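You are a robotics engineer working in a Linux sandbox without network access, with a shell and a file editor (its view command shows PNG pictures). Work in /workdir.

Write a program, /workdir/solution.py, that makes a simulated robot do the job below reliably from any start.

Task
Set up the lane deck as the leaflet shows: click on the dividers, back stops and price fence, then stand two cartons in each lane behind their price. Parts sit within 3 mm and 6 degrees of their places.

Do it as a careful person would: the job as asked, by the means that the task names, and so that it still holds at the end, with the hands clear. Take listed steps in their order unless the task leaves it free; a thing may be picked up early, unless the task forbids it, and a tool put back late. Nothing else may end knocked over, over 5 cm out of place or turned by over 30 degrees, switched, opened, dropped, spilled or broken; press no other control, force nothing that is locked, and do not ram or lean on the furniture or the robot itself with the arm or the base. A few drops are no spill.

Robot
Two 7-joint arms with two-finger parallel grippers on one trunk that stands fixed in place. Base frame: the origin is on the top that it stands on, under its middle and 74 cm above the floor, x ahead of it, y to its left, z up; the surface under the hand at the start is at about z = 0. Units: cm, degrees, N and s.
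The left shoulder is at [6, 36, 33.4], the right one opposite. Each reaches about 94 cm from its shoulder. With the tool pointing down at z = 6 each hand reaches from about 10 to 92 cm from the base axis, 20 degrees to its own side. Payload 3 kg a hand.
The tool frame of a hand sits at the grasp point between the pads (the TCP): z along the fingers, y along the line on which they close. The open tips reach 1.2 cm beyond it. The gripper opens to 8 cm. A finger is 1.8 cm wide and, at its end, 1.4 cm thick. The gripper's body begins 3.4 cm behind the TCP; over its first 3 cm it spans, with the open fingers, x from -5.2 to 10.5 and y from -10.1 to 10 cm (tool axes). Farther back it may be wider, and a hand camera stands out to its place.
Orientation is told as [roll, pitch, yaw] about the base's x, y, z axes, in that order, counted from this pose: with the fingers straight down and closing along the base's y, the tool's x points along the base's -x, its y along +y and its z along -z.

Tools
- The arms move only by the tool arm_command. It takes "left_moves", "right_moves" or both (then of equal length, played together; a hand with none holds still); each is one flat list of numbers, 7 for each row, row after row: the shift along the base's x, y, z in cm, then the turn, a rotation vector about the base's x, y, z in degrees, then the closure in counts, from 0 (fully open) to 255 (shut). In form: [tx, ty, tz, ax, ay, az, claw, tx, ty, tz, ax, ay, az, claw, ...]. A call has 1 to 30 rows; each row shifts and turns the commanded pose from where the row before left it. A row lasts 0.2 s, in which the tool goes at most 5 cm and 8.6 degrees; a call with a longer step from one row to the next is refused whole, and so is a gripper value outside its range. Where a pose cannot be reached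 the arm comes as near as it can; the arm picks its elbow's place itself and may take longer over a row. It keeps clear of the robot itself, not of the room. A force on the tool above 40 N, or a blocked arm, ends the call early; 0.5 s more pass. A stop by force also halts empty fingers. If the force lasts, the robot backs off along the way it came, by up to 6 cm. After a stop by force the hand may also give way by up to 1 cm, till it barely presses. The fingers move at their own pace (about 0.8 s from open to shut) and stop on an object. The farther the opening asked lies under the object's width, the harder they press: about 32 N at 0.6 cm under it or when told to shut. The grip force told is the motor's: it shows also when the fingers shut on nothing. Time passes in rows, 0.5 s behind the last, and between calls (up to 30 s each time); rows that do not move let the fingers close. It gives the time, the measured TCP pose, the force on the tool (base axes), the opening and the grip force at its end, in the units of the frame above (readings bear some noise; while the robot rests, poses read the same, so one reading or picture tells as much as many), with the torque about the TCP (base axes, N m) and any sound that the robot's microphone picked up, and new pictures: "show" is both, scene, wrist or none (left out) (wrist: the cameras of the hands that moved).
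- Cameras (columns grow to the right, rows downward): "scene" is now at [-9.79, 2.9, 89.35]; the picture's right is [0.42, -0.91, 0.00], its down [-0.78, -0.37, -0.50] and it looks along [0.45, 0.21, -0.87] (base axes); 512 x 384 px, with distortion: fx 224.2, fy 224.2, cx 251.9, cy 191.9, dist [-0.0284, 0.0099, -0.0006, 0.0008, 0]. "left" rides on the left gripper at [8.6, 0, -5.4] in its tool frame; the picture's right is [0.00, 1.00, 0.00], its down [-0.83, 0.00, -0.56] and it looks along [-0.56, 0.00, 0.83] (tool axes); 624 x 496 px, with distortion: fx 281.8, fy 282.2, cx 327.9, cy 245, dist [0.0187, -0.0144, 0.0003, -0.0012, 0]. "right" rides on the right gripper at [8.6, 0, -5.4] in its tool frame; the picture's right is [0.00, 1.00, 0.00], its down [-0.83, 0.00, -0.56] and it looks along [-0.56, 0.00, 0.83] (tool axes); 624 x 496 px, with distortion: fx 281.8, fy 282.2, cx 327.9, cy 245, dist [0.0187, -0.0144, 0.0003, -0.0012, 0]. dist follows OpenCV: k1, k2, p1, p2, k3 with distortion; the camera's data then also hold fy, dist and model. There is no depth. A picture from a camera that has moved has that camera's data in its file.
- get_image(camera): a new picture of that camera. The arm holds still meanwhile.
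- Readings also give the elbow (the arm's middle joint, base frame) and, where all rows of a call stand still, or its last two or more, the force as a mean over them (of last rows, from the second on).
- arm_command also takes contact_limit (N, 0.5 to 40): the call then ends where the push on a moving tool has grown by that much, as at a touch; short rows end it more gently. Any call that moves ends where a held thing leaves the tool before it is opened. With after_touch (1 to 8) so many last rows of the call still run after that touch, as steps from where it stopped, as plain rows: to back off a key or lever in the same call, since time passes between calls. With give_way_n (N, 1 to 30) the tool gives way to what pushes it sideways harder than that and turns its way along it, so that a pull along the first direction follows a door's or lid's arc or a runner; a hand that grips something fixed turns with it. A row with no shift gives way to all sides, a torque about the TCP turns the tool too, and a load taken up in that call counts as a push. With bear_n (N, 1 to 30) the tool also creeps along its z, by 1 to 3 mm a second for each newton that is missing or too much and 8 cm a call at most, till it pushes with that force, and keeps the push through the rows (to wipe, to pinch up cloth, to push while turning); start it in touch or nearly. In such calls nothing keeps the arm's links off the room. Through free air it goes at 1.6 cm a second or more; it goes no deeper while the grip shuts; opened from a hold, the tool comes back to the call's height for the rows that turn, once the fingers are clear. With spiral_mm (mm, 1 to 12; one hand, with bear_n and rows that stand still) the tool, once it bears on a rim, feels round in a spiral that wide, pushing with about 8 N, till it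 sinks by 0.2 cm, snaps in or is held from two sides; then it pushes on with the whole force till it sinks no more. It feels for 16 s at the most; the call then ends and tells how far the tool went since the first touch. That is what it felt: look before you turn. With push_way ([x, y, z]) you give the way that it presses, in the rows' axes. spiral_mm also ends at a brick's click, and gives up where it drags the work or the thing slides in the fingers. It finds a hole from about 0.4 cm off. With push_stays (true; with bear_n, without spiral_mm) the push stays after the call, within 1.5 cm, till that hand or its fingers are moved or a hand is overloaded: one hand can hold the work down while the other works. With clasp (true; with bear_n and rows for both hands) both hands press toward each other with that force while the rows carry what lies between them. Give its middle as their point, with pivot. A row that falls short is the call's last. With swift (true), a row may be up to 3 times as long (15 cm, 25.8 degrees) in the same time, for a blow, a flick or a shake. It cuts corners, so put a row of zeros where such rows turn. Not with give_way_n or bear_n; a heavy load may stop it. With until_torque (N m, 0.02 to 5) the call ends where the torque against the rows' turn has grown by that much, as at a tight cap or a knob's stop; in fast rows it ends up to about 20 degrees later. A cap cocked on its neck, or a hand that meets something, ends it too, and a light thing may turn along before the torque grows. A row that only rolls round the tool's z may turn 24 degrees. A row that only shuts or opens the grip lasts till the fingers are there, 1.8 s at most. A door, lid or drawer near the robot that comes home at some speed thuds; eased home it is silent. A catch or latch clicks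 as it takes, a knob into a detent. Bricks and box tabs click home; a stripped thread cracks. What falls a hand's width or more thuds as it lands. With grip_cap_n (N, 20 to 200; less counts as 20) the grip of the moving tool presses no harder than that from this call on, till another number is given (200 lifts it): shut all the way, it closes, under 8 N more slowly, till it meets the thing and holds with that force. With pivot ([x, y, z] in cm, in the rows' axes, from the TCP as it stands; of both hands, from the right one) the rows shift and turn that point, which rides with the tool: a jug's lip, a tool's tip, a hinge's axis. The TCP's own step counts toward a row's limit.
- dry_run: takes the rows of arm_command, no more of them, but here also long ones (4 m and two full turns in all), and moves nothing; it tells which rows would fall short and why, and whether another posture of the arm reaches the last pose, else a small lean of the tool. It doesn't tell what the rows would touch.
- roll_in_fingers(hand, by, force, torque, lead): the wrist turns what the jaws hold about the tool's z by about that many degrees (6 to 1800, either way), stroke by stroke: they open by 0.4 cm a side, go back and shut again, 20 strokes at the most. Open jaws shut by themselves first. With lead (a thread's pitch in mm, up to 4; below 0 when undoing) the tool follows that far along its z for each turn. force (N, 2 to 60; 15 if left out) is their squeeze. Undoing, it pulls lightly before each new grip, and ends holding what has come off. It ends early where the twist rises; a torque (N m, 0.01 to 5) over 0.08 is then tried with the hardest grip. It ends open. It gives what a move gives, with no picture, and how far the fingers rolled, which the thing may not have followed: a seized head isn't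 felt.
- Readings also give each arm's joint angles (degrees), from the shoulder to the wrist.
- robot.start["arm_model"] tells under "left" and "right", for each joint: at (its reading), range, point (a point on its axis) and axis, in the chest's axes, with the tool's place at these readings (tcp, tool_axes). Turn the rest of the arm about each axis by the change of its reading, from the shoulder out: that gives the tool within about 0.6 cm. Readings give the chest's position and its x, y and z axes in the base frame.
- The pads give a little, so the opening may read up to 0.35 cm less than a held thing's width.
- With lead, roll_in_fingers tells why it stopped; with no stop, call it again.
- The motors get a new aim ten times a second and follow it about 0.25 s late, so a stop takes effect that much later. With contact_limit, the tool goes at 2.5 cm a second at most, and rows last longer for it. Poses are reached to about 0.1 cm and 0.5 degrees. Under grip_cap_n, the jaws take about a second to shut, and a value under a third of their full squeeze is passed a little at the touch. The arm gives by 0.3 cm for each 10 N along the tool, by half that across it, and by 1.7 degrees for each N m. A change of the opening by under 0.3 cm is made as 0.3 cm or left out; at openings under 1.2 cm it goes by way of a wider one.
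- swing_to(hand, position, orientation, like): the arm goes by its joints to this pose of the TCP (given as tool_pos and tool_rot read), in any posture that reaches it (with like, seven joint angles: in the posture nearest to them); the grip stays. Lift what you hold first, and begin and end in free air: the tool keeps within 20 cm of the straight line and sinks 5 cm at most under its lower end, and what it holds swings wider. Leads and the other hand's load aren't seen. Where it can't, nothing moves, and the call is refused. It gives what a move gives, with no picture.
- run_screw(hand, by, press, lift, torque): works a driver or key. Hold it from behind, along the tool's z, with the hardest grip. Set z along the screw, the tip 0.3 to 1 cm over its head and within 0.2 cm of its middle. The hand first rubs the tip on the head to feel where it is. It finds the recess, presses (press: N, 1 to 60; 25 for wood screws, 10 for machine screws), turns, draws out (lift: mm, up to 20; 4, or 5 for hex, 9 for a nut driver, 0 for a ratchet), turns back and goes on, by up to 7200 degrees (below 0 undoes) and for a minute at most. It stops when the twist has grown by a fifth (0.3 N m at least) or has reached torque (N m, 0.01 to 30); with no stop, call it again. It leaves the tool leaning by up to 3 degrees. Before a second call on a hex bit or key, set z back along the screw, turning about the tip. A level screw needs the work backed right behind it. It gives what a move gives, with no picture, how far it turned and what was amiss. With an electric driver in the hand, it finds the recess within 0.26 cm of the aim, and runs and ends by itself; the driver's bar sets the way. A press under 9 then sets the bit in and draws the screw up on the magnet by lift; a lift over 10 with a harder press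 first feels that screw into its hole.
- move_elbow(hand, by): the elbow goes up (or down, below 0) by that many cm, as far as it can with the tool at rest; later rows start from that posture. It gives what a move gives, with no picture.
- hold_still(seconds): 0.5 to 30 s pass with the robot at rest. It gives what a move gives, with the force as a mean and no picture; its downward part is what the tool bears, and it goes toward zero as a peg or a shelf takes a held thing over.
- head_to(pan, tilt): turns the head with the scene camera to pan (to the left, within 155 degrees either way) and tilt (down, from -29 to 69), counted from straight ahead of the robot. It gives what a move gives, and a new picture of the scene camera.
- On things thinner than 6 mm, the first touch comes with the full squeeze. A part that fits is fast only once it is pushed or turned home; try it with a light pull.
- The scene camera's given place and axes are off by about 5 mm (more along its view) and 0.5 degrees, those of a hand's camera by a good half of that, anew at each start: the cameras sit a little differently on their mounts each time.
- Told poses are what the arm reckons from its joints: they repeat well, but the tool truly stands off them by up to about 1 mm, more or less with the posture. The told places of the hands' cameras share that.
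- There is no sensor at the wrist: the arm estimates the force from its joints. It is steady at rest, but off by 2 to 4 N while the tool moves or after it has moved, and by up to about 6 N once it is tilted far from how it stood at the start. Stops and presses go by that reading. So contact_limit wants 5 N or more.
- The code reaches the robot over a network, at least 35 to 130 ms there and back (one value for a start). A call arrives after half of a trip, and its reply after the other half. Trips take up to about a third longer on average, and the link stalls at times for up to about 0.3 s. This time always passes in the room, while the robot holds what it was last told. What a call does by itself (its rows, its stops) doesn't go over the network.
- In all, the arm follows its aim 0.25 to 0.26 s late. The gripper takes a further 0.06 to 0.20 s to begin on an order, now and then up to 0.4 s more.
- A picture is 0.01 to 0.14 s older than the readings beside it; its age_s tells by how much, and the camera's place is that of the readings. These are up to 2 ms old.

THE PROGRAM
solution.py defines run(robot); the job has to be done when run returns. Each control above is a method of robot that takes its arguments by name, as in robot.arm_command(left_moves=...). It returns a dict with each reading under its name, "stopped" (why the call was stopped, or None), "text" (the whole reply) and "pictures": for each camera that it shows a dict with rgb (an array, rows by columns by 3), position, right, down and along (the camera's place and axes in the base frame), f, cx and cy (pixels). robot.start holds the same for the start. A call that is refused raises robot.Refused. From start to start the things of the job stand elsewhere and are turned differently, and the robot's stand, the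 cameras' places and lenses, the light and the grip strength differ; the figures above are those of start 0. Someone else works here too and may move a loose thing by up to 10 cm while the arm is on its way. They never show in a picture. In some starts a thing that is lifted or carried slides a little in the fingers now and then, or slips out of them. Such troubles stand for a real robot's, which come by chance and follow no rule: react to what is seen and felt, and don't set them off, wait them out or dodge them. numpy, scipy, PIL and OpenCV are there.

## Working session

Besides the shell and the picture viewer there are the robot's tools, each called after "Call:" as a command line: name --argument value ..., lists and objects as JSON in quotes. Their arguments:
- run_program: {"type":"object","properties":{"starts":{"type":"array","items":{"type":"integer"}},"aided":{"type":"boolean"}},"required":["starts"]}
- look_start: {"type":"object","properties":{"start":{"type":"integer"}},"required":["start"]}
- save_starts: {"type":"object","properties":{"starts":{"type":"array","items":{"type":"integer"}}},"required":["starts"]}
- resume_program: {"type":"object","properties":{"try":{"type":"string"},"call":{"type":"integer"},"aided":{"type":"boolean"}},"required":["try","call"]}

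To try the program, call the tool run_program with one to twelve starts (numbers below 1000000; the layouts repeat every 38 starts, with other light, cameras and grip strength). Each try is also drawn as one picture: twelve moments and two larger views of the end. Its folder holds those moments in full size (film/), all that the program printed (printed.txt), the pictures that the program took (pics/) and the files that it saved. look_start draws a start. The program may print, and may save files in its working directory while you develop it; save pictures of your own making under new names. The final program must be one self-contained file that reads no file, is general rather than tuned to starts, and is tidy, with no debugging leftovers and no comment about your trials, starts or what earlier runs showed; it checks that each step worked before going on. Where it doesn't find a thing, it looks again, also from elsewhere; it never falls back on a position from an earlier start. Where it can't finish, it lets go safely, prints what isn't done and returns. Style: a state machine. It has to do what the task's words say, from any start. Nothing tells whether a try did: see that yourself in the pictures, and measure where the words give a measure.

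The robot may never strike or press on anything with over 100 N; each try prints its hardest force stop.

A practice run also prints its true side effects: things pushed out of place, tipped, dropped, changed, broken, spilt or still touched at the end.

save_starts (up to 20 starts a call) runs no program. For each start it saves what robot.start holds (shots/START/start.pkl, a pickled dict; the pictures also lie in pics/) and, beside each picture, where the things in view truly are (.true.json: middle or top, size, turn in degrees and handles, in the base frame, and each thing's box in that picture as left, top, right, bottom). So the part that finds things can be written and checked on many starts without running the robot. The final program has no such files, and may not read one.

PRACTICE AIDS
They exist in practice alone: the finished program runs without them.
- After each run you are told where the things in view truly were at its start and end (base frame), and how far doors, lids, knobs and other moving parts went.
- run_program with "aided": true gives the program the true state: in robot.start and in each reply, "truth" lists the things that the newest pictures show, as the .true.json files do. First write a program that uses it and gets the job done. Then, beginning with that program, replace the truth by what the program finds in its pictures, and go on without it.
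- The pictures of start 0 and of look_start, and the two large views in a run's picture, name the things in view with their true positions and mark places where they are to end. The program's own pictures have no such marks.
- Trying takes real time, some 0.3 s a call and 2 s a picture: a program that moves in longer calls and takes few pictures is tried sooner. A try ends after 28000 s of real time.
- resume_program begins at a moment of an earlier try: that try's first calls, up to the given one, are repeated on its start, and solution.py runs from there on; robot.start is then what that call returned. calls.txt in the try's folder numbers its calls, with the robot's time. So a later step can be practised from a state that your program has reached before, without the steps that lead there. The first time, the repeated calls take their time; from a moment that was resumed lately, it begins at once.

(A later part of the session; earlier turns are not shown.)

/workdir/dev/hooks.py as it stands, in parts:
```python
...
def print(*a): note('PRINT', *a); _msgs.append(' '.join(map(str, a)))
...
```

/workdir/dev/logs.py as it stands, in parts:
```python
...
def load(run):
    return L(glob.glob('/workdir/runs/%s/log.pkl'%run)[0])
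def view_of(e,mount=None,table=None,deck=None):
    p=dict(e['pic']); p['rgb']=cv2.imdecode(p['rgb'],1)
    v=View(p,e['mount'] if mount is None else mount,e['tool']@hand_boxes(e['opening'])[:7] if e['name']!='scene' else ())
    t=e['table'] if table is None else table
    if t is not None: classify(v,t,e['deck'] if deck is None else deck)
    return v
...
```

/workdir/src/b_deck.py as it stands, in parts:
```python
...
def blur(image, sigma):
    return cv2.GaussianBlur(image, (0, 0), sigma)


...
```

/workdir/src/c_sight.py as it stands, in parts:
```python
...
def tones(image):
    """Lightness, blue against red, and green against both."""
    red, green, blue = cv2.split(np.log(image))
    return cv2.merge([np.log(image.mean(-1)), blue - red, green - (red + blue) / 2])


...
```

```bash
cd /workdir && cat src/c_sight.py | sed -n 1,300p
```

```text
# ---------------------------------------------------------------------------------------- seeing the parts

RED, PURPLE, TEAL, ORANGE, PALE, DARK, YELLOW, GROUND, DECK_BLUE = range(9)
# How each colour shows beside the table's: its share, and the means, spreads and correlations of its three tones.
PAINTS = [
    (RED, 0.42, (-0.77, -0.748, -0.429), (0.32, 0.448, 0.245), (0.69, 0.62, 0.94)),
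    (RED, 0.18, (-0.27, -0.617, -0.587), (0.33, 0.391, 0.278), (0.89, 0.85, 0.98)),
    (PURPLE, 0.36, (-0.46, 0.346, -0.423), (0.42, 0.106, 0.174), (-0.10, 0.58, -0.78)),
    (PURPLE, 0.14, (-0.66, 0.543, -0.724), (0.35, 0.099, 0.174), (0.08, -0.25, -0.78)),
    (PURPLE, 0.11, (-0.38, 0.121, -0.102), (0.24, 0.058, 0.075), (0.11, -0.12, -0.59)),
    (TEAL, 0.43, (-0.77, 0.733, 0.257), (0.35, 0.400, 0.159), (-0.38, -0.43, 0.96)),
    (TEAL, 0.17, (-0.18, 1.120, 0.363), (0.25, 0.444, 0.200), (-0.77, -0.78, 0.98)),
    (ORANGE, 0.41, (-0.63, -1.389, 0.116), (0.34, 0.388, 0.126), (0.40, 0.25, -0.69)),
    (ORANGE, 0.19, (-0.19, -0.246, -0.052), (0.44, 0.278, 0.035), (0.11, -0.63, -0.21)),
    (PALE, 1.41, (-0.02, 0.169, -0.029), (0.20, 0.037, 0.013), (0.03, -0.40, -0.42)),
    (PALE, 0.09, (-0.57, 0.176, -0.014), (0.30, 0.080, 0.020), (-0.24, -0.36, -0.08)),
    (DARK, 0.58, (-1.67, 0.061, 0.010), (0.38, 0.066, 0.024), (-0.23, 0.03, -0.45)),
    (DARK, 0.29, (-1.31, 0.261, -0.030), (0.38, 0.057, 0.020), (0.03, -0.10, -0.38)),
    (DARK, 0.13, (-2.13, 0.175, -0.008), (0.39, 0.120, 0.048), (0.22, -0.06, -0.18)),
    (YELLOW, 0.40, (-0.39, -1.442, 0.746), (0.29, 0.592, 0.291), (0.55, -0.54, -0.98)),
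    (GROUND, 2.79, (0.02, 0.013, -0.007), (0.16, 0.025, 0.012), (0.42, -0.39, -0.50)),
    (GROUND, 0.18, (-0.54, -0.052, 0.018), (0.26, 0.041, 0.019), (0.35, -0.50, -0.46)),
    (GROUND, 0.03, (-0.96, -0.065, 0.011), (0.43, 0.097, 0.025), (0.33, -0.44, -0.19)),
    (DECK_BLUE, 1.22, (-0.38, 0.475, -0.011), (0.19, 0.088, 0.019), (-0.58, -0.52, 0.46)),
    (DECK_BLUE, 0.97, (-0.25, 0.367, -0.027), (0.40, 0.105, 0.019), (-0.85, -0.69, 0.63)),
    (DECK_BLUE, 0.31, (-1.12, 0.312, 0.008), (0.33, 0.186, 0.028), (0.28, -0.19, -0.59))]
ON_TABLE = np.array([1.0, 1.0, 0.002, 0.02, 0.02, 10.0])
ANYHOW = np.array([1.0, 1.0, 1.0, 15.0, 15.0, 15.0])
# The stages of a fit: how far from an edge its match may lie, and whether plain edges count, not only colour classes.
COARSE, FINE = ((0.6, False), (0.4, False), (0.25, False)), ((0.15, True), (0.1, True), (0.1, True))


def ramp(values, none, full):
    return np.clip((values - none) / (full - none), 0, 1)


def table_colour(views, deck):
    """The colour that the table has for one camera, taken round the deck."""
    points = moved(deck, grid(np.r_[-16:-10, 9:18], np.arange(-20, 20), [0]).reshape(-1, 3))
    return np.median(np.concatenate([sample(view.rgb, pixels)[sample(view.free, pixels) > 0.9]
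                                     for view in views for pixels in [view.project(points)]]), axis=0)


def tones(image):
    """Lightness, blue against red, and green against both."""
    red, green, blue = cv2.split(np.log(image))
    return cv2.merge([np.log(image.mean(-1)), blue - red, green - (red + blue) / 2])


def classify(view, table, deck):
    """Gives the view its maps of the tones, relative to the table, and of the colour classes."""
    relative = np.float32(view.rgb / table)
    view.tones, smooth = tones(blur(relative, 0.6) + 0.15), tones(blur(relative, 0.8) + 0.04)
    odds = np.zeros((9, *view.free.shape), np.float32)
    for colour, share, mean, spread, (a, b, c) in PAINTS:
        whiten = inverse(np.linalg.cholesky(np.array([[1, a, b], [a, 1, c], [b, c, 1]]) * np.outer(spread, spread)))
        distance = cv2.transform(cv2.transform(smooth, np.c_[whiten, -whiten @ mean]) ** 2, np.ones((1, 3)))
        odds[colour] += share * np.linalg.det(whiten) * np.exp(-np.minimum(distance, 80) / 2)
    on_deck = np.zeros_like(view.free)
    view.fill(on_deck, moved(deck @ DECK_BOX, CUBE), 1)
    odds[GROUND] = odds[GROUND] * (1 - 0.95 * cv2.erode(on_deck, np.ones((7, 7))))
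    odds[GROUND] += odds[DECK_BLUE] * (0.05 + 0.95 * cv2.dilate(on_deck, np.ones((7, 7))))
    classes = odds[:DECK_BLUE] / (odds[:DECK_BLUE].sum(0) + 0.003) * ramp(np.float32(view.rgb.max(-1)), 254, 248)
    # Print on a carton counts as the colour round it. Blur widens strong colours by a pixel, and narrows dark ones.
    classes[:PALE] = [cv2.erode(cv2.dilate(blur(one, 0.7), np.ones((5, 5))), np.ones((7, 7))) for one in classes[:PALE]]
    classes[PALE:] *= 1 - classes[:PALE].max(0)
    dark = cv2.dilate(classes[DARK], np.ones((3, 3))) * (1 - classes[:PALE].max(0))
    classes[PALE:] *= np.minimum(1, (1 - dark) / (1.001 - classes[DARK]))
    classes[DARK] = dark
    view.classes = cv2.merge(list(np.uint8(255 * classes.clip(0, 1))))


class Kind:
    """What parts of one sort look like and how they may lie."""

    def __init__(self, name, shape, colour, tips, reversible, count):
        self.name, self.shape, self.colour, self.reversible, self.count = name, shape, colour, reversible, count
        self.rests = [self.resting(spin(*tip)) for tip in [(0, 0, 0), *tips]]
        self.paint = np.full(len(shape.faces), colour)
        self.rounding = 0.055 if colour < PALE else 0.03 if colour == DARK else 0.0
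        self.own = np.float32(np.arange(8) == colour)
        if colour < PALE:
            self.own[PALE] = 0.6
        if colour == YELLOW:
            self.own[:PALE] = 0.6
            _, y, z = shape.faces[:, 0].T
            for lane, middle in enumerate(LANE_Y):
                self.paint[(shape.faces[:, 1, 0] < -0.9) & (np.abs(y - middle) < 3.3) & (np.abs(z - 1.7) < 1.2)] = lane
        self.shows = np.float32(self.own > 0)

    def resting(self, tip):
        """The pose, with this turn, in which the part lies on the level 0 with its middle over the origin."""
        return shift(*-moved(tip, self.shape.middle)[:2], -moved(tip, self.shape.corners)[:, 2].min()) @ tip

    def twins(self, frame):
        """The poses that look and serve the same as this one."""
        return [frame, frame @ spin(z=180)] if self.reversible else [frame]

    def laid_down(self, frame):
        """The pose at rest on the table that is nearest to this one."""
        rests = [twin for rest in self.rests for twin in self.twins(rest)]
        rest = max(rests, key=lambda rest: rest[2, :3] @ frame[2, :3])
        turn = frame[:3, :3] @ rest[:3, :3].T
        yaw = math.degrees(math.atan2(turn[1, 0] - turn[0, 1], turn[0, 0] + turn[1, 1]))
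        return shift(*moved(frame, self.shape.middle)[:2]) @ spin(z=yaw) @ rest


DIVIDER = Kind('divider', DIVIDER_SHAPE, PALE, [(102, 0, 0)], True, 5)
STOP = Kind('back stop', STOP_SHAPE, DARK, [(0, -90, 0), (90, 0, 0), (-90, 0, 0), (0, 115, 0)], False, 4)
FENCE = Kind('price fence', FENCE_SHAPE, YELLOW, [(0, -90, 0), (0, 117, 0)], False, 1)
CARTONS = [Kind(f'{name} carton', shape, lane, [(0, 90, 0), (90, 0, 0), (180, 0, 0)], True, 2)
           for lane, ((name, _, _), shape) in enumerate(zip(LANES, CARTON_SHAPES))]
KINDS = [*CARTONS, STOP, FENCE, DIVIDER]
LEAFLET = Kind('leaflet', Shape(prism([(0, 0), (19.3, 0), (9.65, 26.5)], 21)), PALE, [], False, 1)
LEAFLET.shape.boxes = np.array([spin(y=20) @ box(-0.35, 9, -21.6, 21.6, -3, 28.8), box(9, 20, -21.6, 21.6, 0, 27)])
LEAFLET.shows[:] = 1
DECK = Kind('deck', Shape(moved(DECK_BOX, CUBE)), GROUND, [], False, 1)
ARM_FOOT = Kind("arm's foot", Shape(block(-16, 8.3, 9, 14)), PALE, [], False, 2)
ARM_FOOT.shape.boxes = np.array([box(-15.5, 4.5, -9.5, 9.5, 0, 4), box(-15, 7.2, -5.5, 5.5, 0, 14),
                                 box(-15, 5, -7.5, 7.5, 0, 14), box(-6, 6, -6, 6, 0, 70)])
HEAD_POLE = Kind("head's pole", Shape(block(-6, 6, 6, 2), block(-3.5, 3.5, 3.5, 85)), DARK, [], False, 1)


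class Thing:
    """One part, with its pose and, once it has been put there, its place."""

    def __init__(self, kind, frame):
        self.kind, self.frame, self.place = kind, frame, None

    @property
    def middle(self):
        return moved(self.frame, self.kind.shape.middle)

    @property
    def boxes(self):
        return self.frame @ self.kind.shape.boxes

    @property
    def lowest(self):
        return moved(self.frame, self.kind.shape.corners)[:, 2].min()

    @property
    def upright(self):
        return self.frame[2, 2] > 0.9995

    def is_at(self, frame, distance, angle):
        return any(np.less(apart(twin, frame), (distance, angle)).all() for twin in self.kind.twins(self.frame))

    def overlaps(self, others, share=0.04):
        """Whether more than this share of the thing would lie inside one of the others."""
        inner = moved(self.frame, self.kind.shape.faces[:, 0] - 0.12 * self.kind.shape.faces[:, 1])
        return any((other.kind.shape.depth(moved(inverse(other.frame), inner)) > 0).mean() > share for other in others
                   if np.linalg.norm(self.middle - other.middle) < self.kind.shape.radius + other.kind.shape.radius)


def in_sight(view, points, things):
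    """Which of the points the view shows, hidden by neither the hand nor the things."""
    seen = sample(view.free, view.project(points)) > 0.9
    rays = points - view.eye
    for thing in things:
        offset = thing.middle - view.eye
        near = seen & (np.linalg.norm(np.cross(unit(rays), offset), axis=1) < thing.kind.shape.radius)
        if near.any():
            seen[near] = thing.kind.shape.hit(thing.frame, view.eye, rays[near]) > 0.998
    return seen


def visible_edges(thing, view, others):
    """Points on the thing's edges that the view shows, the normals there, and which border on another colour."""
    edges = thing.kind.shape.edges @ thing.frame[:3, :3].T
    edges[:, 0] += thing.frame[:3, 3]
    facing = ((view.eye - edges[:, :1]) * edges[:, 2:]).sum(-1) > 0
    keep = facing.any(1)
    keep[keep] = in_sight(view, edges[keep, 0], [thing, *others])
    points, along, first, second = edges[keep].transpose(1, 0, 2)
    pixels = view.project(points)
    normals = unit(view.project(points + 0.05 * along) - pixels)[:, ::-1] * (1, -1)
    normals *= np.where(((view.project(points + 0.05 * (first + second)) - pixels) * normals).sum(1) < 0, -1, 1)[:, None]
    outline = np.isinf(thing.kind.shape.hit(thing.frame, view.eye, view.rays(pixels + 1.2 * normals))) & ~facing[keep].all(1)
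    alike = [other for other in others if other.kind.colour == thing.kind.colour]
    outline[outline] = in_sight(view, view.eye + 200 * view.rays(pixels + 4 * normals)[outline], alike)
    return points - thing.kind.rounding * (first + second), normals, outline


def match_edges(thing, view, others, reach, fine):
    """Looks across each edge for the change of colour class or, if fine, of colour."""
    points, normals, outline = visible_edges(thing, view, others)
    if not fine:
        points, normals = points[outline], normals[outline]
    pixels = view.project(points)
    span = max(2.0, reach * view.focal[0] / np.linalg.norm(thing.middle - view.eye))
    offsets = np.arange(-math.ceil(span) - 2, math.ceil(span) + 2.1, 0.5)
    across = pixels[:, None] + offsets[:, None] * normals[:, None]
    if fine:
        sideways = 1.2 * normals[:, None, ::-1] * (1, -1)
        tones = sum(sample(view.tones, across + side * sideways) for side in (-1, 0, 1)) / 3
        change = np.linalg.norm(tones[:, 2:] - tones[:, :-2], axis=-1) / 0.05
    else:
        own = view.colours(across) @ thing.kind.own
        change = (own[:, :-2] - own[:, 2:]) / 0.2
    change *= sample(view.free, across[:, 1:-1]) > 0.9
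    before, peak, after = change[:, :-2], change[:, 1:-1], change[:, 2:]
    offsets = offsets[2:-2]
    liked = np.sqrt(np.maximum(peak, 0)) * ((peak > before) & (peak >= after)) * np.exp(-(offsets / span) ** 2)
    at = np.arange(len(points)), liked.argmax(1)
    exact = offsets[at[1]] + 0.25 * (after - before)[at] / np.maximum((2 * peak - before - after)[at], 1e-6)
    weights = ramp(peak[at], 0.3, 1.5) * (liked[at] > 0)
    return points, normals, np.clip(exact, -span - 1, span + 1), weights, span


def align(things, views, others, spread, basis, stages):
    """The move that brings the things' edges onto those in the views; spread is its freedom in the basis' axes."""
    step, offset = np.zeros(6), np.eye(4)
    for reach, fine in stages if views else ():
        fitted, rows = [Thing(thing.kind, offset @ thing.frame) for thing in things], []
        for view, thing in itertools.product(views, fitted):
            rest = others + [other for other in fitted if other is not thing]
            points, normals, misses, weights, span = match_edges(thing, view, rest, reach, fine)
            local = moved(inverse(basis), points)
            slopes = [((view.project(moved(basis @ nudge(small), local)) - view.project(points)) * normals).sum(1) * 100
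                      for small in np.eye(6) / 100]
            rows.append((np.transpose(slopes), misses, weights, np.full(len(misses), 0.6 if fine else span / 3)))
        slopes, misses, weights, scales = map(np.concatenate, zip(*rows))
        change = np.zeros(6)
        for loosened in (3, 2, 1, 1):
            trust = weights / (1 + ((misses - slopes @ change) / scales / loosened) ** 2) / (3 * scales) ** 2
            change = np.linalg.solve(slopes.T * trust @ slopes + np.diag(spread ** -2),
                                     slopes.T * trust @ misses - step / spread ** 2)
        step += change
        offset = basis @ nudge(step) @ inverse(basis)
    return offset


def refine(thing, views, others, spread=ON_TABLE, basis=None, stages=COARSE + FINE):
    """The thing moved so that its edges fall on those in the views."""
    basis = shift(*thing.middle) if basis is None else basis
    return Thing(thing.kind, align([thing], views, others, spread, basis, stages) @ thing.frame)


def agreement(thing, views, others):
    """How well the views bear the thing out (1 at best), and how much of it they show (1: a whole view)."""
    kind, total, shown = thing.kind, 0.0, 0.0
    points, normals = moved(thing.frame, kind.shape.faces[:, 0]), kind.shape.faces[:, 1] @ thing.frame[:3, :3].T
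    for view in views:
        area = (unit(view.eye - points) * normals).sum(1)
        seen = area > 0
        seen[seen] = in_sight(view, points[seen], [thing, *others])
        if seen.sum() < 10:
            continue
        classes = view.colours(view.project(points[seen]))
        colour = classes[np.arange(len(classes)), kind.paint[seen]] + classes[:, PALE] * (0.6 if kind.colour != PALE and kind.colour != DARK else 0)
        inside = np.average(np.minimum(colour, 1) - classes[:, GROUND], weights=area[seen])
        rim, outward, outline = visible_edges(thing, view, others)
        pixels, outward = view.project(rim[outline]), 2 * outward[outline]
        drop = (view.colours(pixels - outward) - view.colours(pixels + outward)) @ kind.own
        share = area[seen].sum() / area[area > 0].sum()
        total += share * (inside + (ramp(drop, 0.1, 0.5).mean() if len(drop) else 0)) / 2
        shown += share
    return total / max(shown, 1e-6), shown


def likeness(thing, views, others):
    """The agreement, plus the share of the thing's edges that lie on edges in the views (2 at best)."""
    matches = [match_edges(thing, view, others, 0, True) for view in views]
    hits = np.concatenate([[0], *(weights * np.exp(-offsets ** 2) for _, _, offsets, weights, _ in matches)])
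    return agreement(thing, views, others)[0] + hits.mean()


def best_views(thing, views, count=5):
    """The nearest views that have the thing in them."""
    corners = moved(thing.frame, thing.kind.shape.corners)
    worth = [sample(view.free, view.project(corners)).mean() ** 2 / np.linalg.norm(view.eye - thing.middle) for view in views]
    return [views[at] for at in np.argsort(worth)[::-1][:count] if worth[at] > 0]


def relocate(thing, views, others):
    """The thing where the views bear it out best, at or a little beside its pose, and how well they do."""
    best, worth = thing, -np.inf
    for aside, ahead in ((0, 0), (0, 1.2), (0, -1.2), (1.2, 0), (-1.2, 0), (0, 2.4), (0, -2.4), (2.4, 0), (-2.4, 0)):
        way = unit(thing.frame[:3, np.abs(thing.frame[2, :3]).argmin()] * (1, 1, 0))
        seen = refine(Thing(thing.kind, shift(*ahead * way + aside * np.cross(Z, way)) @ thing.frame), views, others)
        score = agreement(seen, views, others)[0]
        if score > worth + 0.04:
            best, worth = seen, score
        if worth > 0.88:
            break
    return best, worth


def stands_at(thing, frame, views, others):
    """Whether the views show the carton at this pose, and not a little before or behind it."""
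    fits = [refine(Thing(thing.kind, frame @ shift(ahead)), views, others, stages=COARSE[1:] + FINE) for ahead in (0, 0.45, -0.45)]
    scores = [likeness(fit, views, others) for fit in fits]
    return max(scores) > 0.9 and fits[np.argmax(scores)].is_at(frame, 0.36, 5)


def render(view, things):
    """For each pixel, the depth at which it meets one of the things, and the colours that it may then have."""
```

```bash
cd /workdir && cat src/c_sight.py | sed -n 300,535p; cat dev/logs.py; cat dev/st.py
```

```text
    """For each pixel, the depth at which it meets one of the things, and the colours that it may then have."""
    depth, expected = np.full(view.free.shape, 999, np.float32), np.zeros((*view.free.shape, 8), np.float32)
    for thing in things:
        outline = np.zeros_like(depth)
        view.fill(outline, moved(thing.frame, thing.kind.shape.corners), 1)
        rows, columns = np.nonzero(outline)
        hits = thing.kind.shape.hit(thing.frame, view.eye, view.rays(np.c_[columns, rows]))
        nearer = hits < depth[rows, columns]
        depth[rows[nearer], columns[nearer]], expected[rows[nearer], columns[nearer]] = hits[nearer], thing.kind.shows
    expected[..., GROUND] = 1
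    return cv2.erode(depth, np.ones((3, 3))), cv2.dilate(expected, np.ones((5, 5)))


class Volume:
    """For each cell over a piece of the table, the colours that the views give it: new ones, and those of what is behind."""

    CELL, HEIGHT = 0.4, 12

    def __init__(self, views, deck, low, high, known):
        self.frame = deck @ shift(*low, self.CELL / 2)
        counts = np.int32(np.r_[np.subtract(high, low), self.HEIGHT] / self.CELL)
        self.new, self.behind = np.zeros((2, *counts, 8), np.uint16)
        for view in views:
            depth, expected = render(view, known)
            maps = [np.uint8(view.classes * view.free[..., None] * share) for share in (1 - expected, expected)]
            for layer in range(counts[2]):
                cells = moved(self.frame, grid(*map(np.arange, counts[:2]), [layer])[:, :, 0] * self.CELL)
                pixels = view.project(cells)
                pixels[(cells - view.eye) @ view.frame[:3, 2] > sample(depth, pixels)] = -9
                for total, colours in zip((self.new, self.behind), maps):
                    total[:, :, layer] += sample(colours, pixels)

    def filled(self, kind, colours):
        """How well each cell fits a part of the kind: 1 where all views give it these colours, down to -2."""
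        against = np.einsum('...c,c', self.behind, 1 - kind.shows, dtype=np.float32)
        return (np.einsum('...c,c', self.new, colours, dtype=np.float32) - 2 * against) / (self.new.sum(-1, np.float32) + against + 128)


class Search:
    """Finds the parts of one kind, beyond the known things, in a volume."""

    def __init__(self, kind, volume, views, known):
        self.kind, self.volume, self.views, self.known = kind, volume, views, known
        self.cells = np.argwhere(volume.filled(kind, np.float32(np.arange(8) == kind.colour)) > 0.2)
        self.pad = math.ceil((kind.shape.radius + 1) / volume.CELL) + 4
        self.fill = np.pad(volume.filled(kind, kind.own), ((self.pad,) * 2, (self.pad,) * 2, (1, 12)))
        self.fill[..., 0] = -1
        self.strides = np.array(self.fill.strides) // self.fill.itemsize
        faces = kind.shape.faces[np.linspace(0, len(kind.shape.faces) - 1, 70).astype(int)]
        self.probes = np.array([faces[:, 0] + depth * faces[:, 1] for depth in (-0.12, 0.9)]).reshape(-1, 3)

    def indices(self, frames):
        """Where in the flattened volume the probes fall, for poses in the volume's frame."""
        cells = np.round((self.probes @ frames[..., :3, :3].swapaxes(-1, -2) + frames[..., None, :3, 3]) / self.volume.CELL)
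        return np.clip(np.int32(cells) + (self.pad, self.pad, 1), 0, np.subtract(self.fill.shape, 1)) @ self.strides

    def score(self, indices):
        """How well a pose fills cells of the part's colour and leaves those round it free."""
        inner, outer = np.split(self.fill.ravel()[indices], 2, axis=-1)
        return inner.mean(-1) - 0.8 * np.maximum(outer, 0).mean(-1)

    def rest_poses(self, level):
        """The best poses at rest on a level, as (score, pose in the volume's frame)."""
        columns = np.zeros(self.volume.new.shape[:2], np.uint8)
        columns[tuple(self.cells[:, :2].T)] = 1
        columns, found = np.argwhere(cv2.dilate(columns, np.ones((7, 7)))), []
        for rest in self.kind.rests[:3 if self.kind in CARTONS else None]:
            half_turn = self.kind in CARTONS or self.kind.reversible and rest[2, 2] > 0.5
            for yaw in np.arange(0, 180 if half_turn else 360, min(10, 28 / self.kind.shape.radius)):
                frame = shift(z=level - self.volume.CELL / 2) @ spin(z=yaw) @ rest
                scores = self.score((columns @ self.strides[:2])[:, None] + self.indices(frame))
                for _ in range(self.kind.count + 1):
                    at = scores.argmax()
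                    found.append((scores[at], shift(*columns[at] * self.volume.CELL) @ frame))
                    scores[np.abs(columns - columns[at]).max(1) < 5] = -9
        return sorted(found, key=lambda guess: -guess[0])

    def tumbled_poses(self):
        """The best poses at any tilt, reached by small steps from level and from random ones."""
        random, shape = np.random.default_rng(0), self.kind.shape
        frames = np.tile(np.eye(4), (6000, 1, 1))
        frames[:, :3, :3] = Rotation.from_quat(random.normal(size=(len(frames), 4))).as_matrix()
        frames[:, :3, 3] = random.choice(self.cells, len(frames)) * self.volume.CELL - frames[:, :3, :3] @ shape.middle
        frames = np.array([*frames[np.argsort(-self.score(self.indices(frames)))[:120]],
                           *(frame for level in (0, 1.4, 3, 5.4) for _, frame in self.rest_poses(level)[:20])])
        squares = shape.faces[:, 0].var(0)
        for stride in np.geomspace(1, 0.15, 14):
            steps = np.tile(np.eye(4), (len(frames), 20, 1, 1))
            turns = random.normal(size=(len(frames) * 19, 3)) * 0.6 * stride / np.sqrt(squares.sum() - squares)
            steps[:, 1:, :3, :3] = Rotation.from_rotvec(turns).as_matrix().reshape(-1, 19, 3, 3)
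            steps[:, 1:, :3, 3] = random.normal(size=(len(frames), 19, 3)) * 0.6 * stride
            tried = (frames @ shift(*shape.middle))[:, None] @ steps @ shift(*-shape.middle)
            scores = self.score(self.indices(tried))
            frames = tried[np.arange(len(frames)), scores.argmax(1)]
        return sorted(zip(scores.max(1), frames), key=lambda guess: -guess[0])

    def fits(self, poses, count, spread):
        """So many different ones of the poses fitted to the views, as (agreement, thing)."""
        guesses = []
        for score, frame in poses:
            guess = Thing(self.kind, self.volume.frame @ frame)
            if score < 0.05 or len(guesses) == count:
                break
            if not any(guess.is_at(frame, 1.5, 25) for other in guesses for frame in (other.frame, upended(other).frame)) \
                    and not guess.overlaps(self.known, 0.2):
                guesses.append(guess)
        return [self.fit(guess, spread) for guess in guesses]

    def fit(self, guess, spread):
        near = best_views(guess, self.views)
        guess = refine(guess, near, self.known, spread)
        score, shown = agreement(guess, near, self.known)
        return score * min(1.0, shown / 0.6), guess

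    def best(self, fits, wanted, least):
        """The best of the fits that leave room for each other."""
        found = []
        for score, guess in sorted(fits, key=lambda fit: -fit[0]):
            if len(found) < wanted and score > least and not guess.overlaps(self.known + found):
                found.append(guess)
        return [right_way_up(thing, self.views, self.known + [other for other in found if other is not thing]) for thing in found]

    def find(self, wanted, likely=()):
        """Up to so many parts: in likely poses, at rest on the table or, failing that, anyhow."""
        if not len(self.cells):
            return []
        level = self.fits(self.rest_poses(0), 4 * wanted + 6, ON_TABLE)
        level += [self.fit(Thing(self.kind, frame), ON_TABLE) for frame in likely]
        sure = self.best(level, wanted, 0.8)
        if len(sure) == wanted:
            return sure
        tilted = [self.fit(guess, ANYHOW) for score, guess in level if score > 0.4]
        tilted += self.fits(self.tumbled_poses(), 4 * wanted + 10, ANYHOW)
        propped = []
        for score, guess in tilted:
            laid = self.kind.laid_down(guess.frame)
            if guess.is_at(laid, 0.4, 8) and not any(other.is_at(laid, 0.4, 4) for _, other in level):
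                level.append(self.fit(Thing(self.kind, laid), ON_TABLE))
            if guess.lowest > -0.25 and not guess.is_at(laid, 0.3, 4):
                propped.append((score - (0.06 if self.supported(guess) else 0.35), guess))
        return self.best(level + propped, wanted, 0.45)

    def supported(self, thing):
        bearers = [other.boxes for other in self.known if other.kind not in (ARM_FOOT, HEAD_POLE)]
        return thing.lowest < 0.3 or clearance([thing.boxes], np.concatenate(bearers))[0] < 0.3


def upended(thing):
    """A carton with its ends exchanged; any other part as it is."""
    middle = shift(*thing.kind.shape.middle)
    return Thing(thing.kind, thing.frame @ middle @ spin(x=180) @ inverse(middle)) if thing.kind in CARTONS else thing


def right_way_up(thing, views, others):
    """The thing, or the same upended if the bar codes, which lie low on a carton's narrow sides, say so."""
    if thing.kind not in CARTONS:
        return thing
    thing = max(thing, upended(thing), key=lambda one: one.frame[2, 2])
    votes = 0.0
    for view, side in itertools.product(views, (1, -1)):
        patches = grid((-0.8, 0, 0.8), [side * (CARTON_WIDTH / 2 + 0.01)], np.array((0.3, 0.5, 1.5, 1.7)) * thing.kind.shape.middle[2])
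        points = moved(thing.frame, patches.reshape(-1, 3))
        facing = side * unit(view.eye - points.mean(0)) @ thing.frame[:3, 1]
        if facing > 0.25 and in_sight(view, points, others).all():
            chroma = np.linalg.norm(sample(view.tones, view.project(points))[:, 1:] - (0.08, 0), axis=1).reshape(3, 2, 2).mean((0, 2))
            votes += facing * (chroma[1] - chroma[0]) / chroma.sum()
    return upended(thing) if votes < -0.3 * thing.frame[2, 2] else thing


def find_leaflet(views, deck):
    """The pose of the middle of the leaflet's front foot: a pale strip with bare table before and beside it."""
    cell = 0.5
    points = grid(np.arange(10, 42, cell), np.arange(-46, 46, cell), [0])[:, :, 0]
    ground = [sample(view.classes[..., GROUND] * view.free / 255, view.project(moved(deck, points))) for view in views]
    covered = 1 - np.sort(ground, axis=0)[-2]
    patch = grid(np.arange(-9, 9.1, cell), np.arange(-26, 26.1, cell), [0])[:, :, 0]
    best, found = 0.5, None
    for yaw in range(-20, 21):
        x, y, _ = moved(spin(z=-yaw), patch).transpose(2, 0, 1)
        strip, around = (x > 0) & (np.abs(y) < 21), (np.abs(x) < 2.5) & (np.abs(y) < 23.5)
        weights = (strip & around) / (strip & around).sum() - (~strip & around) / (~strip & around).sum()
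        match = cv2.matchTemplate(covered, np.float32(weights), cv2.TM_CCORR)
        at = np.unravel_index(match.argmax(), match.shape)
        if match[at] > best:
            best, found = match[at], deck @ shift(*points[at[0] + len(x) // 2, at[1] + x.shape[1] // 2]) @ spin(z=yaw)
    return found


def find_clutter(views, deck, things):
    """Boxes over what stands to the right of the parts: the room through which no view shows the table."""
    xs, ys = np.arange(-28, 40, 4), np.arange(-46, -70, -1)
    points = moved(deck, grid(np.arange(-30, 38), ys, [7])[:, :, 0])
    ground, seen = np.zeros((2,) + points.shape[:2], bool)
    for view in views:
        shown = in_sight(view, points.reshape(-1, 3), things).reshape(seen.shape)
        ground |= shown & (view.colours(view.project(points))[..., GROUND] > 0.6)
        seen |= shown
    filled = cv2.erode(np.uint8(seen & ~ground), np.ones((2, 2))).reshape(len(xs), 4, -1).any(1)
    filled[:, -1] = True
    return [deck @ box(x - 2, x + 2, -130, ys[row.argmax()] + 1, 0, 28 if x > 12 else 20) for x, row in zip(xs, filled)]


def deck_offset(view, fixed, others):
    """The small move that brings the deck and the parts clicked on it to where this view shows them."""
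    spread = np.array([0.15, 0.15, 0.05, 0.1, 0.1, 0.2])
    return align(fixed, [view], others, spread, shift(*view.eye), ((0.25, True), *FINE))


def in_hand(thing, views, others, tool, tool_at_lift):
    """The held thing where the views show it, or None: it may have sunk between the pads, and swung if it hangs to a side."""
    downs = [unit(tool[:3, :3] @ (-one[2, :3] * (1, 0, 1) + 0.01 * Z)) for one in (tool_at_lift, tool)]
    basis = pose(tool[:3, 3], np.array([np.cross(tool[:3, 1], downs[1]), tool[:3, 1], downs[1]]).T)
    lever = max(abs(np.cross(thing.middle - tool[:3, 3], down) @ tool[:3, 1]) for down in downs)

    def guess(slide, swing=0):
        return Thing(thing.kind, shift(*slide) @ basis @ spin(y=swing) @ inverse(basis) @ thing.frame)

    def fitted(start, sink, swing, stages):
        seen = refine(start, views, others, np.array([0.15, 0.1, sink, 0.2, swing, 0.3]), basis, stages)
        distance, angle = apart(inverse(thing.frame) @ basis, inverse(seen.frame) @ basis)
        shown = min(1, agreement(seen, views, others)[1] / 0.25)
        return shown * likeness(seen, views, others) - 0.12 * min(1, distance / 0.6) - 0.15 * min(1, angle / 8), seen

    slides = [sunk * down for down in downs[int(downs[0] @ downs[1] > 0.95):] for sunk in (0.4, 0.8, 1.2, 1.6)]
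    fits = [fitted(guess(slide), 0.1 if slide.any() else 0.03, 0.2, stages)
            for slide in [0 * Z, *slides] for stages in (FINE, COARSE + FINE)]
    if lever > 0.7:
        swung = [guess(slide, side * swing) for slide in [0 * Z, *slides] for side in (1, -1)
                 for swing in (3, 6, 10, 15, 21, 28, 36, 45, 55, 66, 78, 90)]
        swung.sort(key=lambda one: -agreement(one, views, others)[0])
        fits += [fitted(one, 0.2, 4, COARSE + FINE) for one in swung[:10]]
    worth, seen = max(fits, key=lambda fit: fit[0])
    return seen if worth > 1.05 else None
from dev.common import *
load_src(globals(),['a_geometry','b_deck','c_shapes','c_sight','d_arm'])
KK={k.name:k for k in [*KINDS,LEAFLET,DECK,ARM_FOOT,HEAD_POLE]}
TN={'lane divider':DIVIDER,'back stop':STOP,'price fence':FENCE,**{k.name:k for k in CARTONS}}
PAL=np.array([(255,0,0),(160,0,255),(0,200,200),(255,140,0),(255,255,255),(0,90,0),(255,255,0),(70,70,110)],np.float32)
def load(run):
    return L(glob.glob('/workdir/runs/%s/log.pkl'%run)[0])
def view_of(e,mount=None,table=None,deck=None):
    p=dict(e['pic']); p['rgb']=cv2.imdecode(p['rgb'],1)
    v=View(p,e['mount'] if mount is None else mount,e['tool']@hand_boxes(e['opening'])[:7] if e['name']!='scene' else ())
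    t=e['table'] if table is None else table
    if t is not None: classify(v,t,e['deck'] if deck is None else deck)
    return v
def things_of(e): return [Thing(KK[n],f) for n,f,_ in e['things']]
def truth(e):
    t=e.get('truth') or []
    return t.get('things',[]) if isinstance(t,dict) else t
def draw(v,things,s=1,others=()):
    im=np.uint8(cv2.resize(v.rgb,None,fx=s,fy=s,interpolation=cv2.INTER_CUBIC).clip(0,255)).copy()
    for t in things:
        p,n,o=visible_edges(t,v,[x for x in list(things)+list(others) if x is not t])
        for u,k in zip((v.project(p)+.5)*s-.5,o): cv2.circle(im,tuple(np.int32(np.round(u*16))),8,(0,255,0) if k else (255,0,255),-1,cv2.LINE_AA,4)
    return im
def cls(v): return v.classes@PAL/255
from dev.mock import *
import time
np.set_printoptions(suppress=True,linewidth=220,precision=2)
def state(run,i,start=None):
    S=L('/workdir/runs/%s/states.pkl'%run); s=S[i]
    j=job_of(s['deck'],s['things'],0); j.room.clutter=s['clutter']; j.readings.update(s['readings'])
    for a in j.arms: a.aim=a.tool
    return j
def show(j):
    r=j.room
    for t in r.others():
        f=inverse(r.deck)@t.frame
        print('%-22s'%t.kind.name,moved(inverse(r.deck),t.middle),'base',t.middle[:2],'yaw %.0f'%np.degrees(np.arctan2(f[1,0],f[0,0])),'z',f[2,:3],t.place and t.place.name or '')
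    for c in r.clutter:
        c=inverse(r.deck)@c; print('clutter',c[:3,3],np.abs(c[:3,:3]).sum(1))
def desc(m): return '%s %s %s %s -> %s %s grip %s w%.1f z%s cost %.1f'%(type(m).__name__,m.arm.name,m.thing.kind.name,m.thing.middle,m.place and m.place.name,m.goal[:3,3],m.grip.tool[:3,3],m.grip.width,m.grip.tool[:3,2],m.cost)
```

```bash
cd /workdir && sed -n 235,300p runs/028_start19/notes.txt | cut -c1-200 | grep -v "agree"; python3 - <<'E'
import pickle,cv2,numpy as np
L=pickle.load(open('runs/028_start19/log.pkl','rb'))
ims=[]
for i in (24,26,27,28,29,35):
    im=cv2.imdecode(L[i]['pic']['rgb'],1); ims.append(im)
m=np.vstack([np.hstack(ims[:3]),np.hstack(ims[3:])])
cv2.imwrite('tmp/m.png',m[...,::-1])
for o in L[26]['truth']:
    if 'divider' in o['name']: print(o)
E
```

```text
STATE carry 
  #191 arm_c left rows=26 t=332.1 [33.43, 10.96, 6.32] [0.4, 30.2, -0.4] F [1.1, 0.6, 0.2] w 0.27 e 61.2 q [9, 18, 26, 144, 12, 46, 25]
STATE aim 
  #192 picture 44 left
    TRUTH aim divider off(tool) [ 0.03 -0.02  0.07] tilt 0 yaw -91.0 mine -90.2 
  AIM divider slide [0. 0. 0. 0. 0. 0.] deck [0. 0. 0. 0. 0. 0.]
STATE click 
  #193 arm_c left rows=2 t=333.6 [33.43, 11.0, 6.11] [0.4, 30.2, -0.4] F [1.6, -0.1, 0.8] w 0.27 e 61.1 q [9, 18, 26, 144, 12, 46, 25] STOPPED stopped in row 2 (left hand): the force on the tool chang
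    TEXT left joints allow a turn about the tool's z of: [280.0, -100.0] | stopped in row 2 (left hand): the force on the tool changed by as much as was asked; the commanded pose now lies on the row's
  #194 arm_c left rows=3 t=350.7 [33.53, 10.96, 6.1] [0.5, 30.3, -0.5] F [1.4, 1.4, 8.4] w 0.27 e 60.99 q [9, 18, 26, 143, 12, 46, 25]
    TEXT left joints allow a turn about the tool's z of: [280.0, -100.0] | the left tool went since the first touch: [0.1, -0.01, -0.01]
  #195 arm_c left rows=1 t=351.5 [33.54, 10.96, 6.1] [0.5, 30.3, -0.5] F [1.5, 1.2, 8.3] w 0.27 e 60.99 q [9, 18, 26, 143, 12, 46, 25]
  #196 arm_c left rows=1 t=352.2 [33.41, 11.03, 6.1] [-0.1, 30.1, -0.7] F [2.0, 0.6, 1.2] w 0.27 e 61.1 q [9, 18, 26, 144, 12, 46, 24]
PRINT the divider 3 did not click
STATE aim 
  #197 picture 45 left
    TRUTH aim divider off(tool) [ 0.03 -0.08  0.04] tilt 0 yaw -91.0 mine -90.2 
  AIM divider slide [0. 0. 0. 0. 0. 0.] deck [0. 0. 0. 0. 0. 0.]
STATE click 
  #198 arm_c left rows=2 t=353.7 [33.43, 11.01, 6.1] [-0.1, 30.1, -0.8] F [2.4, 0.2, 1.2] w 0.27 e 61.1 q [9, 18, 26, 144, 12, 46, 24] STOPPED stopped in row 2 (left hand): the force on the tool chang
    TEXT left joints allow a turn about the tool's z of: [280.0, -100.0] | stopped in row 2 (left hand): the force on the tool changed by as much as was asked; the commanded pose now lies on the row's
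  #199 arm_c left rows=3 t=370.7 [33.46, 11.07, 6.08] [-0.1, 29.9, -1.8] F [-0.5, 1.3, 11.4] w 0.27 e 61.11 q [9, 18, 26, 144, 12, 46, 24]
    TEXT left joints allow a turn about the tool's z of: [280.0, -100.0] | the left tool went since the first touch: [0.02, 0.06, -0.01]
  #200 arm_c left rows=1 t=371.4 [33.48, 11.06, 6.1] [-0.1, 29.9, -1.8] F [-0.2, 1.0, 11.5] w 0.27 e 61.11 q [9, 18, 26, 144, 12, 46, 24]
  #201 arm_c left rows=2 t=372.4 [33.46, 11.0, 6.11] [0.5, 30.0, 0.8] F [2.6, 1.3, 5.0] w 0.27 e 61.1 q [9, 18, 25, 144, 13, 45, 25]
PRINT the divider 3 did not click
STATE reroute 4
  PLAN Move left divider [33.39 11.06  5.03] -> None [35.4  41.05  0.  ] grip [ 0.07 -0.06  3.08] 0.3 z [-0.5   0.01 -0.87] cost 2.5 cpu 0.4
STATE carry 
  #203 arm_c left rows=18 t=377.2 [35.44, 41.05, 4.78] [0.0, 30.3, -0.2] F [0.2, 0.5, -0.9] w 0.27 e 62.29 q [-12, 13, 4, 153, -7, 44, -2]
STATE aim 
  #204 picture 46 left
    TRUTH aim divider off(tool) [ 0.06 -0.11  0.03] tilt 0 yaw -90.0 mine -89.8 
  AIM divider slide [ 0.03 -0.1   0.01 -0.11  0.01  0.2 ] deck [0. 0. 0. 0. 0. 0.]
STATE stand 
  #205 arm_c left rows=1 t=378.4 [35.55, 41.06, 4.8] [0.0, 30.3, -0.2] F [-0.1, 0.5, -1.2] w 0.27 e 62.29 q [-12, 13, 4, 152, -7, 44, -2]
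  #206 arm_c left rows=2 t=379.4 [35.51, 41.07, 4.29] [0.0, 30.3, -0.2] F [0.2, -0.1, -1.1] w 0.27 e 62.0 q [-12, 14, 4, 152, -8, 44, -2]
  #207 arm_c left rows=5 t=381.2 [35.53, 41.03, 3.08] [0.0, 30.2, -0.2] F [1.9, 0.0, 0.2] w 0.27 e 61.38 q [-12, 16, 4, 152, -8, 42, -1] STOPPED stopped in row 5 (left hand): the force on the tool cha
    TEXT left joints allow a turn about the tool's z of: [240.0, -130.0] | stopped in row 5 (left hand): the force on the tool changed by as much as was asked; the commanded pose now lies on the row's
STATE release 
  #208 arm_c left rows=1 t=382.2 [35.54, 41.03, 3.07] [0.0, 30.2, -0.2] F [2.1, -0.1, 0.4] w 1.36 e 61.28 q [-12, 17, 4, 152, -8, 42, -1]
  #209 arm_c left rows=4 t=383.6 [35.51, 41.04, 8.14] [0.0, 30.1, -0.2] F [0.8, 0.1, -0.1] w 1.36 e 63.8 q [-12, 7, 4, 154, -6, 50, -3]
STATE choose 5
  PLAN Move left divider [35.4  41.05  2.  ] -> divider 3 [33.36 11.06  1.4 ] grip [0.  0.  3.1] 0.3 z [-0.26  0.   -0.97] cost 2.6 cpu 5.9
STATE approach 
  #212 arm_c left rows=5 t=391.2 [35.39, 41.08, 8.08] [0.1, 15.0, 0.1] F [1.6, -0.6, -0.1] w 1.96 e 65.0 q [-13, 0, 4, 164, -5, 31, -5]
  #213 picture 47 left
    TRUTH approach divider off(tool) [ 0.   -0.05  0.  ] tilt 0 yaw -90.0 mine -90.1 
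  #214 arm_c left rows=2 t=392.8 [35.37, 40.96, 6.07] [0.1, 15.1, -0.4] F [0.9, -0.9, 0.2] w 1.96 e 64.31 q [-13, 4, 3, 164, -6, 27, -4]
  #215 arm_c left rows=6 t=394.5 [35.44, 40.98, 3.05] [0.1, 15.1, -0.4] F [1.1, -0.1, 1.1] w 1.96 e 62.69 q [-12, 12, 2, 162, -9, 21, -2]
STATE grip 
  #216 arm_c left rows=1 t=395.5 [35.45, 40.98, 3.05] [0.1, 15.1, -0.4] F [1.2, 0.0, 1.0] w 0.27 e 62.69 q [-12, 12, 2, 162, -9, 21, -2]
STATE carry 
  #217 arm_c left rows=19 t=400.2 [33.33, 11.01, 6.22] [0.1, 15.2, -0.1] F [0.7, 0.1, -0.7] w 0.27 e 62.7 q [14, 12, 25, 153, 9, 28, 30]
STATE aim 
  #218 picture 48 left
    TRUTH aim divider off(tool) [-0.02 -0.03  0.07] tilt 0 yaw -90.0 mine -90.1 
  AIM divider slide [0. 0. 0. 0. 0. 0.] deck [0. 0. 0. 0. 0. 0.]
STATE click 
  #219 arm_c left rows=2 t=401.6 [33.46, 11.05, 6.1] [0.1, 15.3, 0.1] F [0.5, 1.0, -1.2] w 0.27 e 62.59 q [14, 13, 25, 153, 9, 28, 30] STOPPED stopped in row 2 (left hand): the force on the tool chang
    TEXT left joints allow a turn about the tool's z of: [290.0, -90.0] | stopped in row 2 (left hand): the force on the tool changed by as much as was asked; the commanded pose now lies on the row's 
  #220 arm_c left rows=3 t=418.8 [33.57, 11.08, 6.08] [-0.1, 15.0, -0.5] F [1.5, 2.6, 6.8] w 0.27 e 62.59 q [14, 13, 25, 153, 9, 28, 30]
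{'name': 'lane divider', 'centre': [32.3, 12.1, 2.3], 'size': [1.6, 12.4, 4.0], 'yaw': -67.0, 'tilt': 87, 'foot_top_z': [1.4, 3.2]}
{'name': 'lane divider', 'centre': [29.7, 42.0, 2.0], 'size': [1.6, 12.4, 4.0], 'yaw': -93.0, 'tilt': 0, 'foot_top_z': [0.0, 4.0]}
{'name': 'lane divider', 'centre': [33.4, -4.4, 3.4], 'size': [1.6, 12.4, 4.0], 'yaw': -90.0, 'tilt': 0, 'foot_top_z': [1.4, 5.4]}
{'name': 'lane divider', 'centre': [25.8, 32.4, 2.0], 'size': [1.6, 12.4, 4.0], 'yaw': -84.0, 'tilt': 0, 'foot_top_z': [0.0, 4.0]}
```

View /workdir/tmp/m.png

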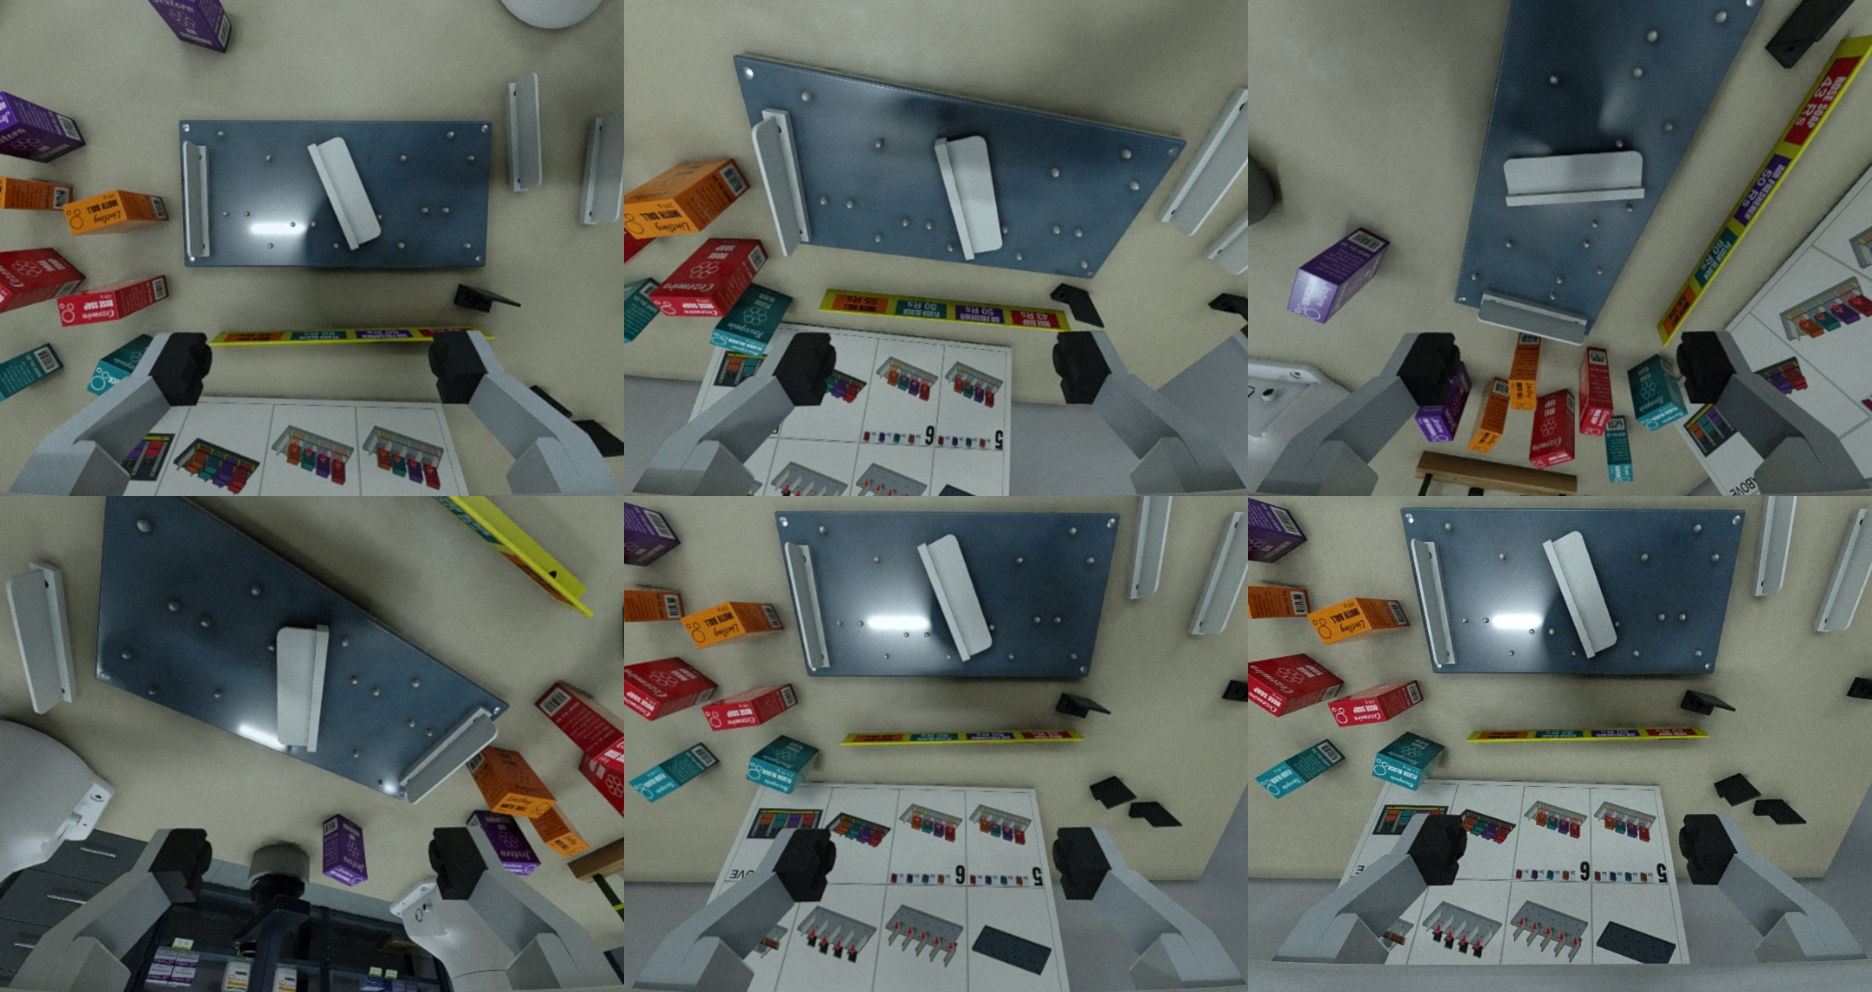

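```bash
cd /workdir && cat > tmp/q20.py <<'E'
from dev.logs import *
import sys
Lg=load('028_start19'); ims=[]
for i in (24,26,28,29,35,44):
    v=view_of(Lg[i]); ims.append(np.uint8(cls(v).clip(0,255)))
    print(i, Lg[i]['table'])
m=np.vstack([np.hstack(ims[:3]),np.hstack(ims[3:])])
cv2.imwrite('tmp/m.png',m[...,::-1])
v=view_of(Lg[24]); rel=np.float32(v.rgb/Lg[24]['table']); sm=tones(blur(rel,0.8)+0.04)
for name,(x,y) in dict(div=(350,190),div2=(200,200),tab_div=(530,130),deck=(420,180),deck2=(250,160),glare=(280,228),nearglare=(280,205),table=(400,60),table2=(330,295),leaf=(270,415)).items(): print(name,v.rgb[y,x],sm[y,x])
S=L('/workdir/runs/028_start19/states.pkl')
for n,f,p in S[2]['things']:
    if n=='divider': print(f[:3,3],f[2,:3],p)
E
python3 -m tmp.q20
```

```text
24 [113. 117. 101.]
26 [113. 117. 101.]
28 [113. 117. 101.]
29 [113. 117. 101.]
35 [112. 115. 100.]
44 [113. 117. 101.]
div [148 165 168] [ 0.41  0.22 -0.04]
div2 [72 83 85] [-0.2   0.25 -0.03]
tab_div [88 97 95] [-0.12  0.17 -0.03]
deck [36 53 64] [-0.7   0.65 -0.  ]
deck2 [ 72  91 102] [-0.17  0.44 -0.02]
glare [235 245 250] [ 0.82  0.17 -0.08]
nearglare [137 154 163] [ 0.35  0.28 -0.06]
table [140 146 133] [ 0.27  0.05 -0.02]
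table2 [69 75 59] [-0.42 -0.07  0.06]
leaf [136 147 144] [ 0.27  0.16 -0.04]
[25.5 53.   0. ] [0. 0. 1.] None
[25.72 32.46 -0.  ] [ 0. -0.  1.] None
[33.34 -4.34  1.4 ] [0. 0. 1.] divider 5
[29.63 42.06  0.  ] [ 0. -0.  1.] None
[66.91 59.26  0.  ] [-0.  0.  1.] None
```

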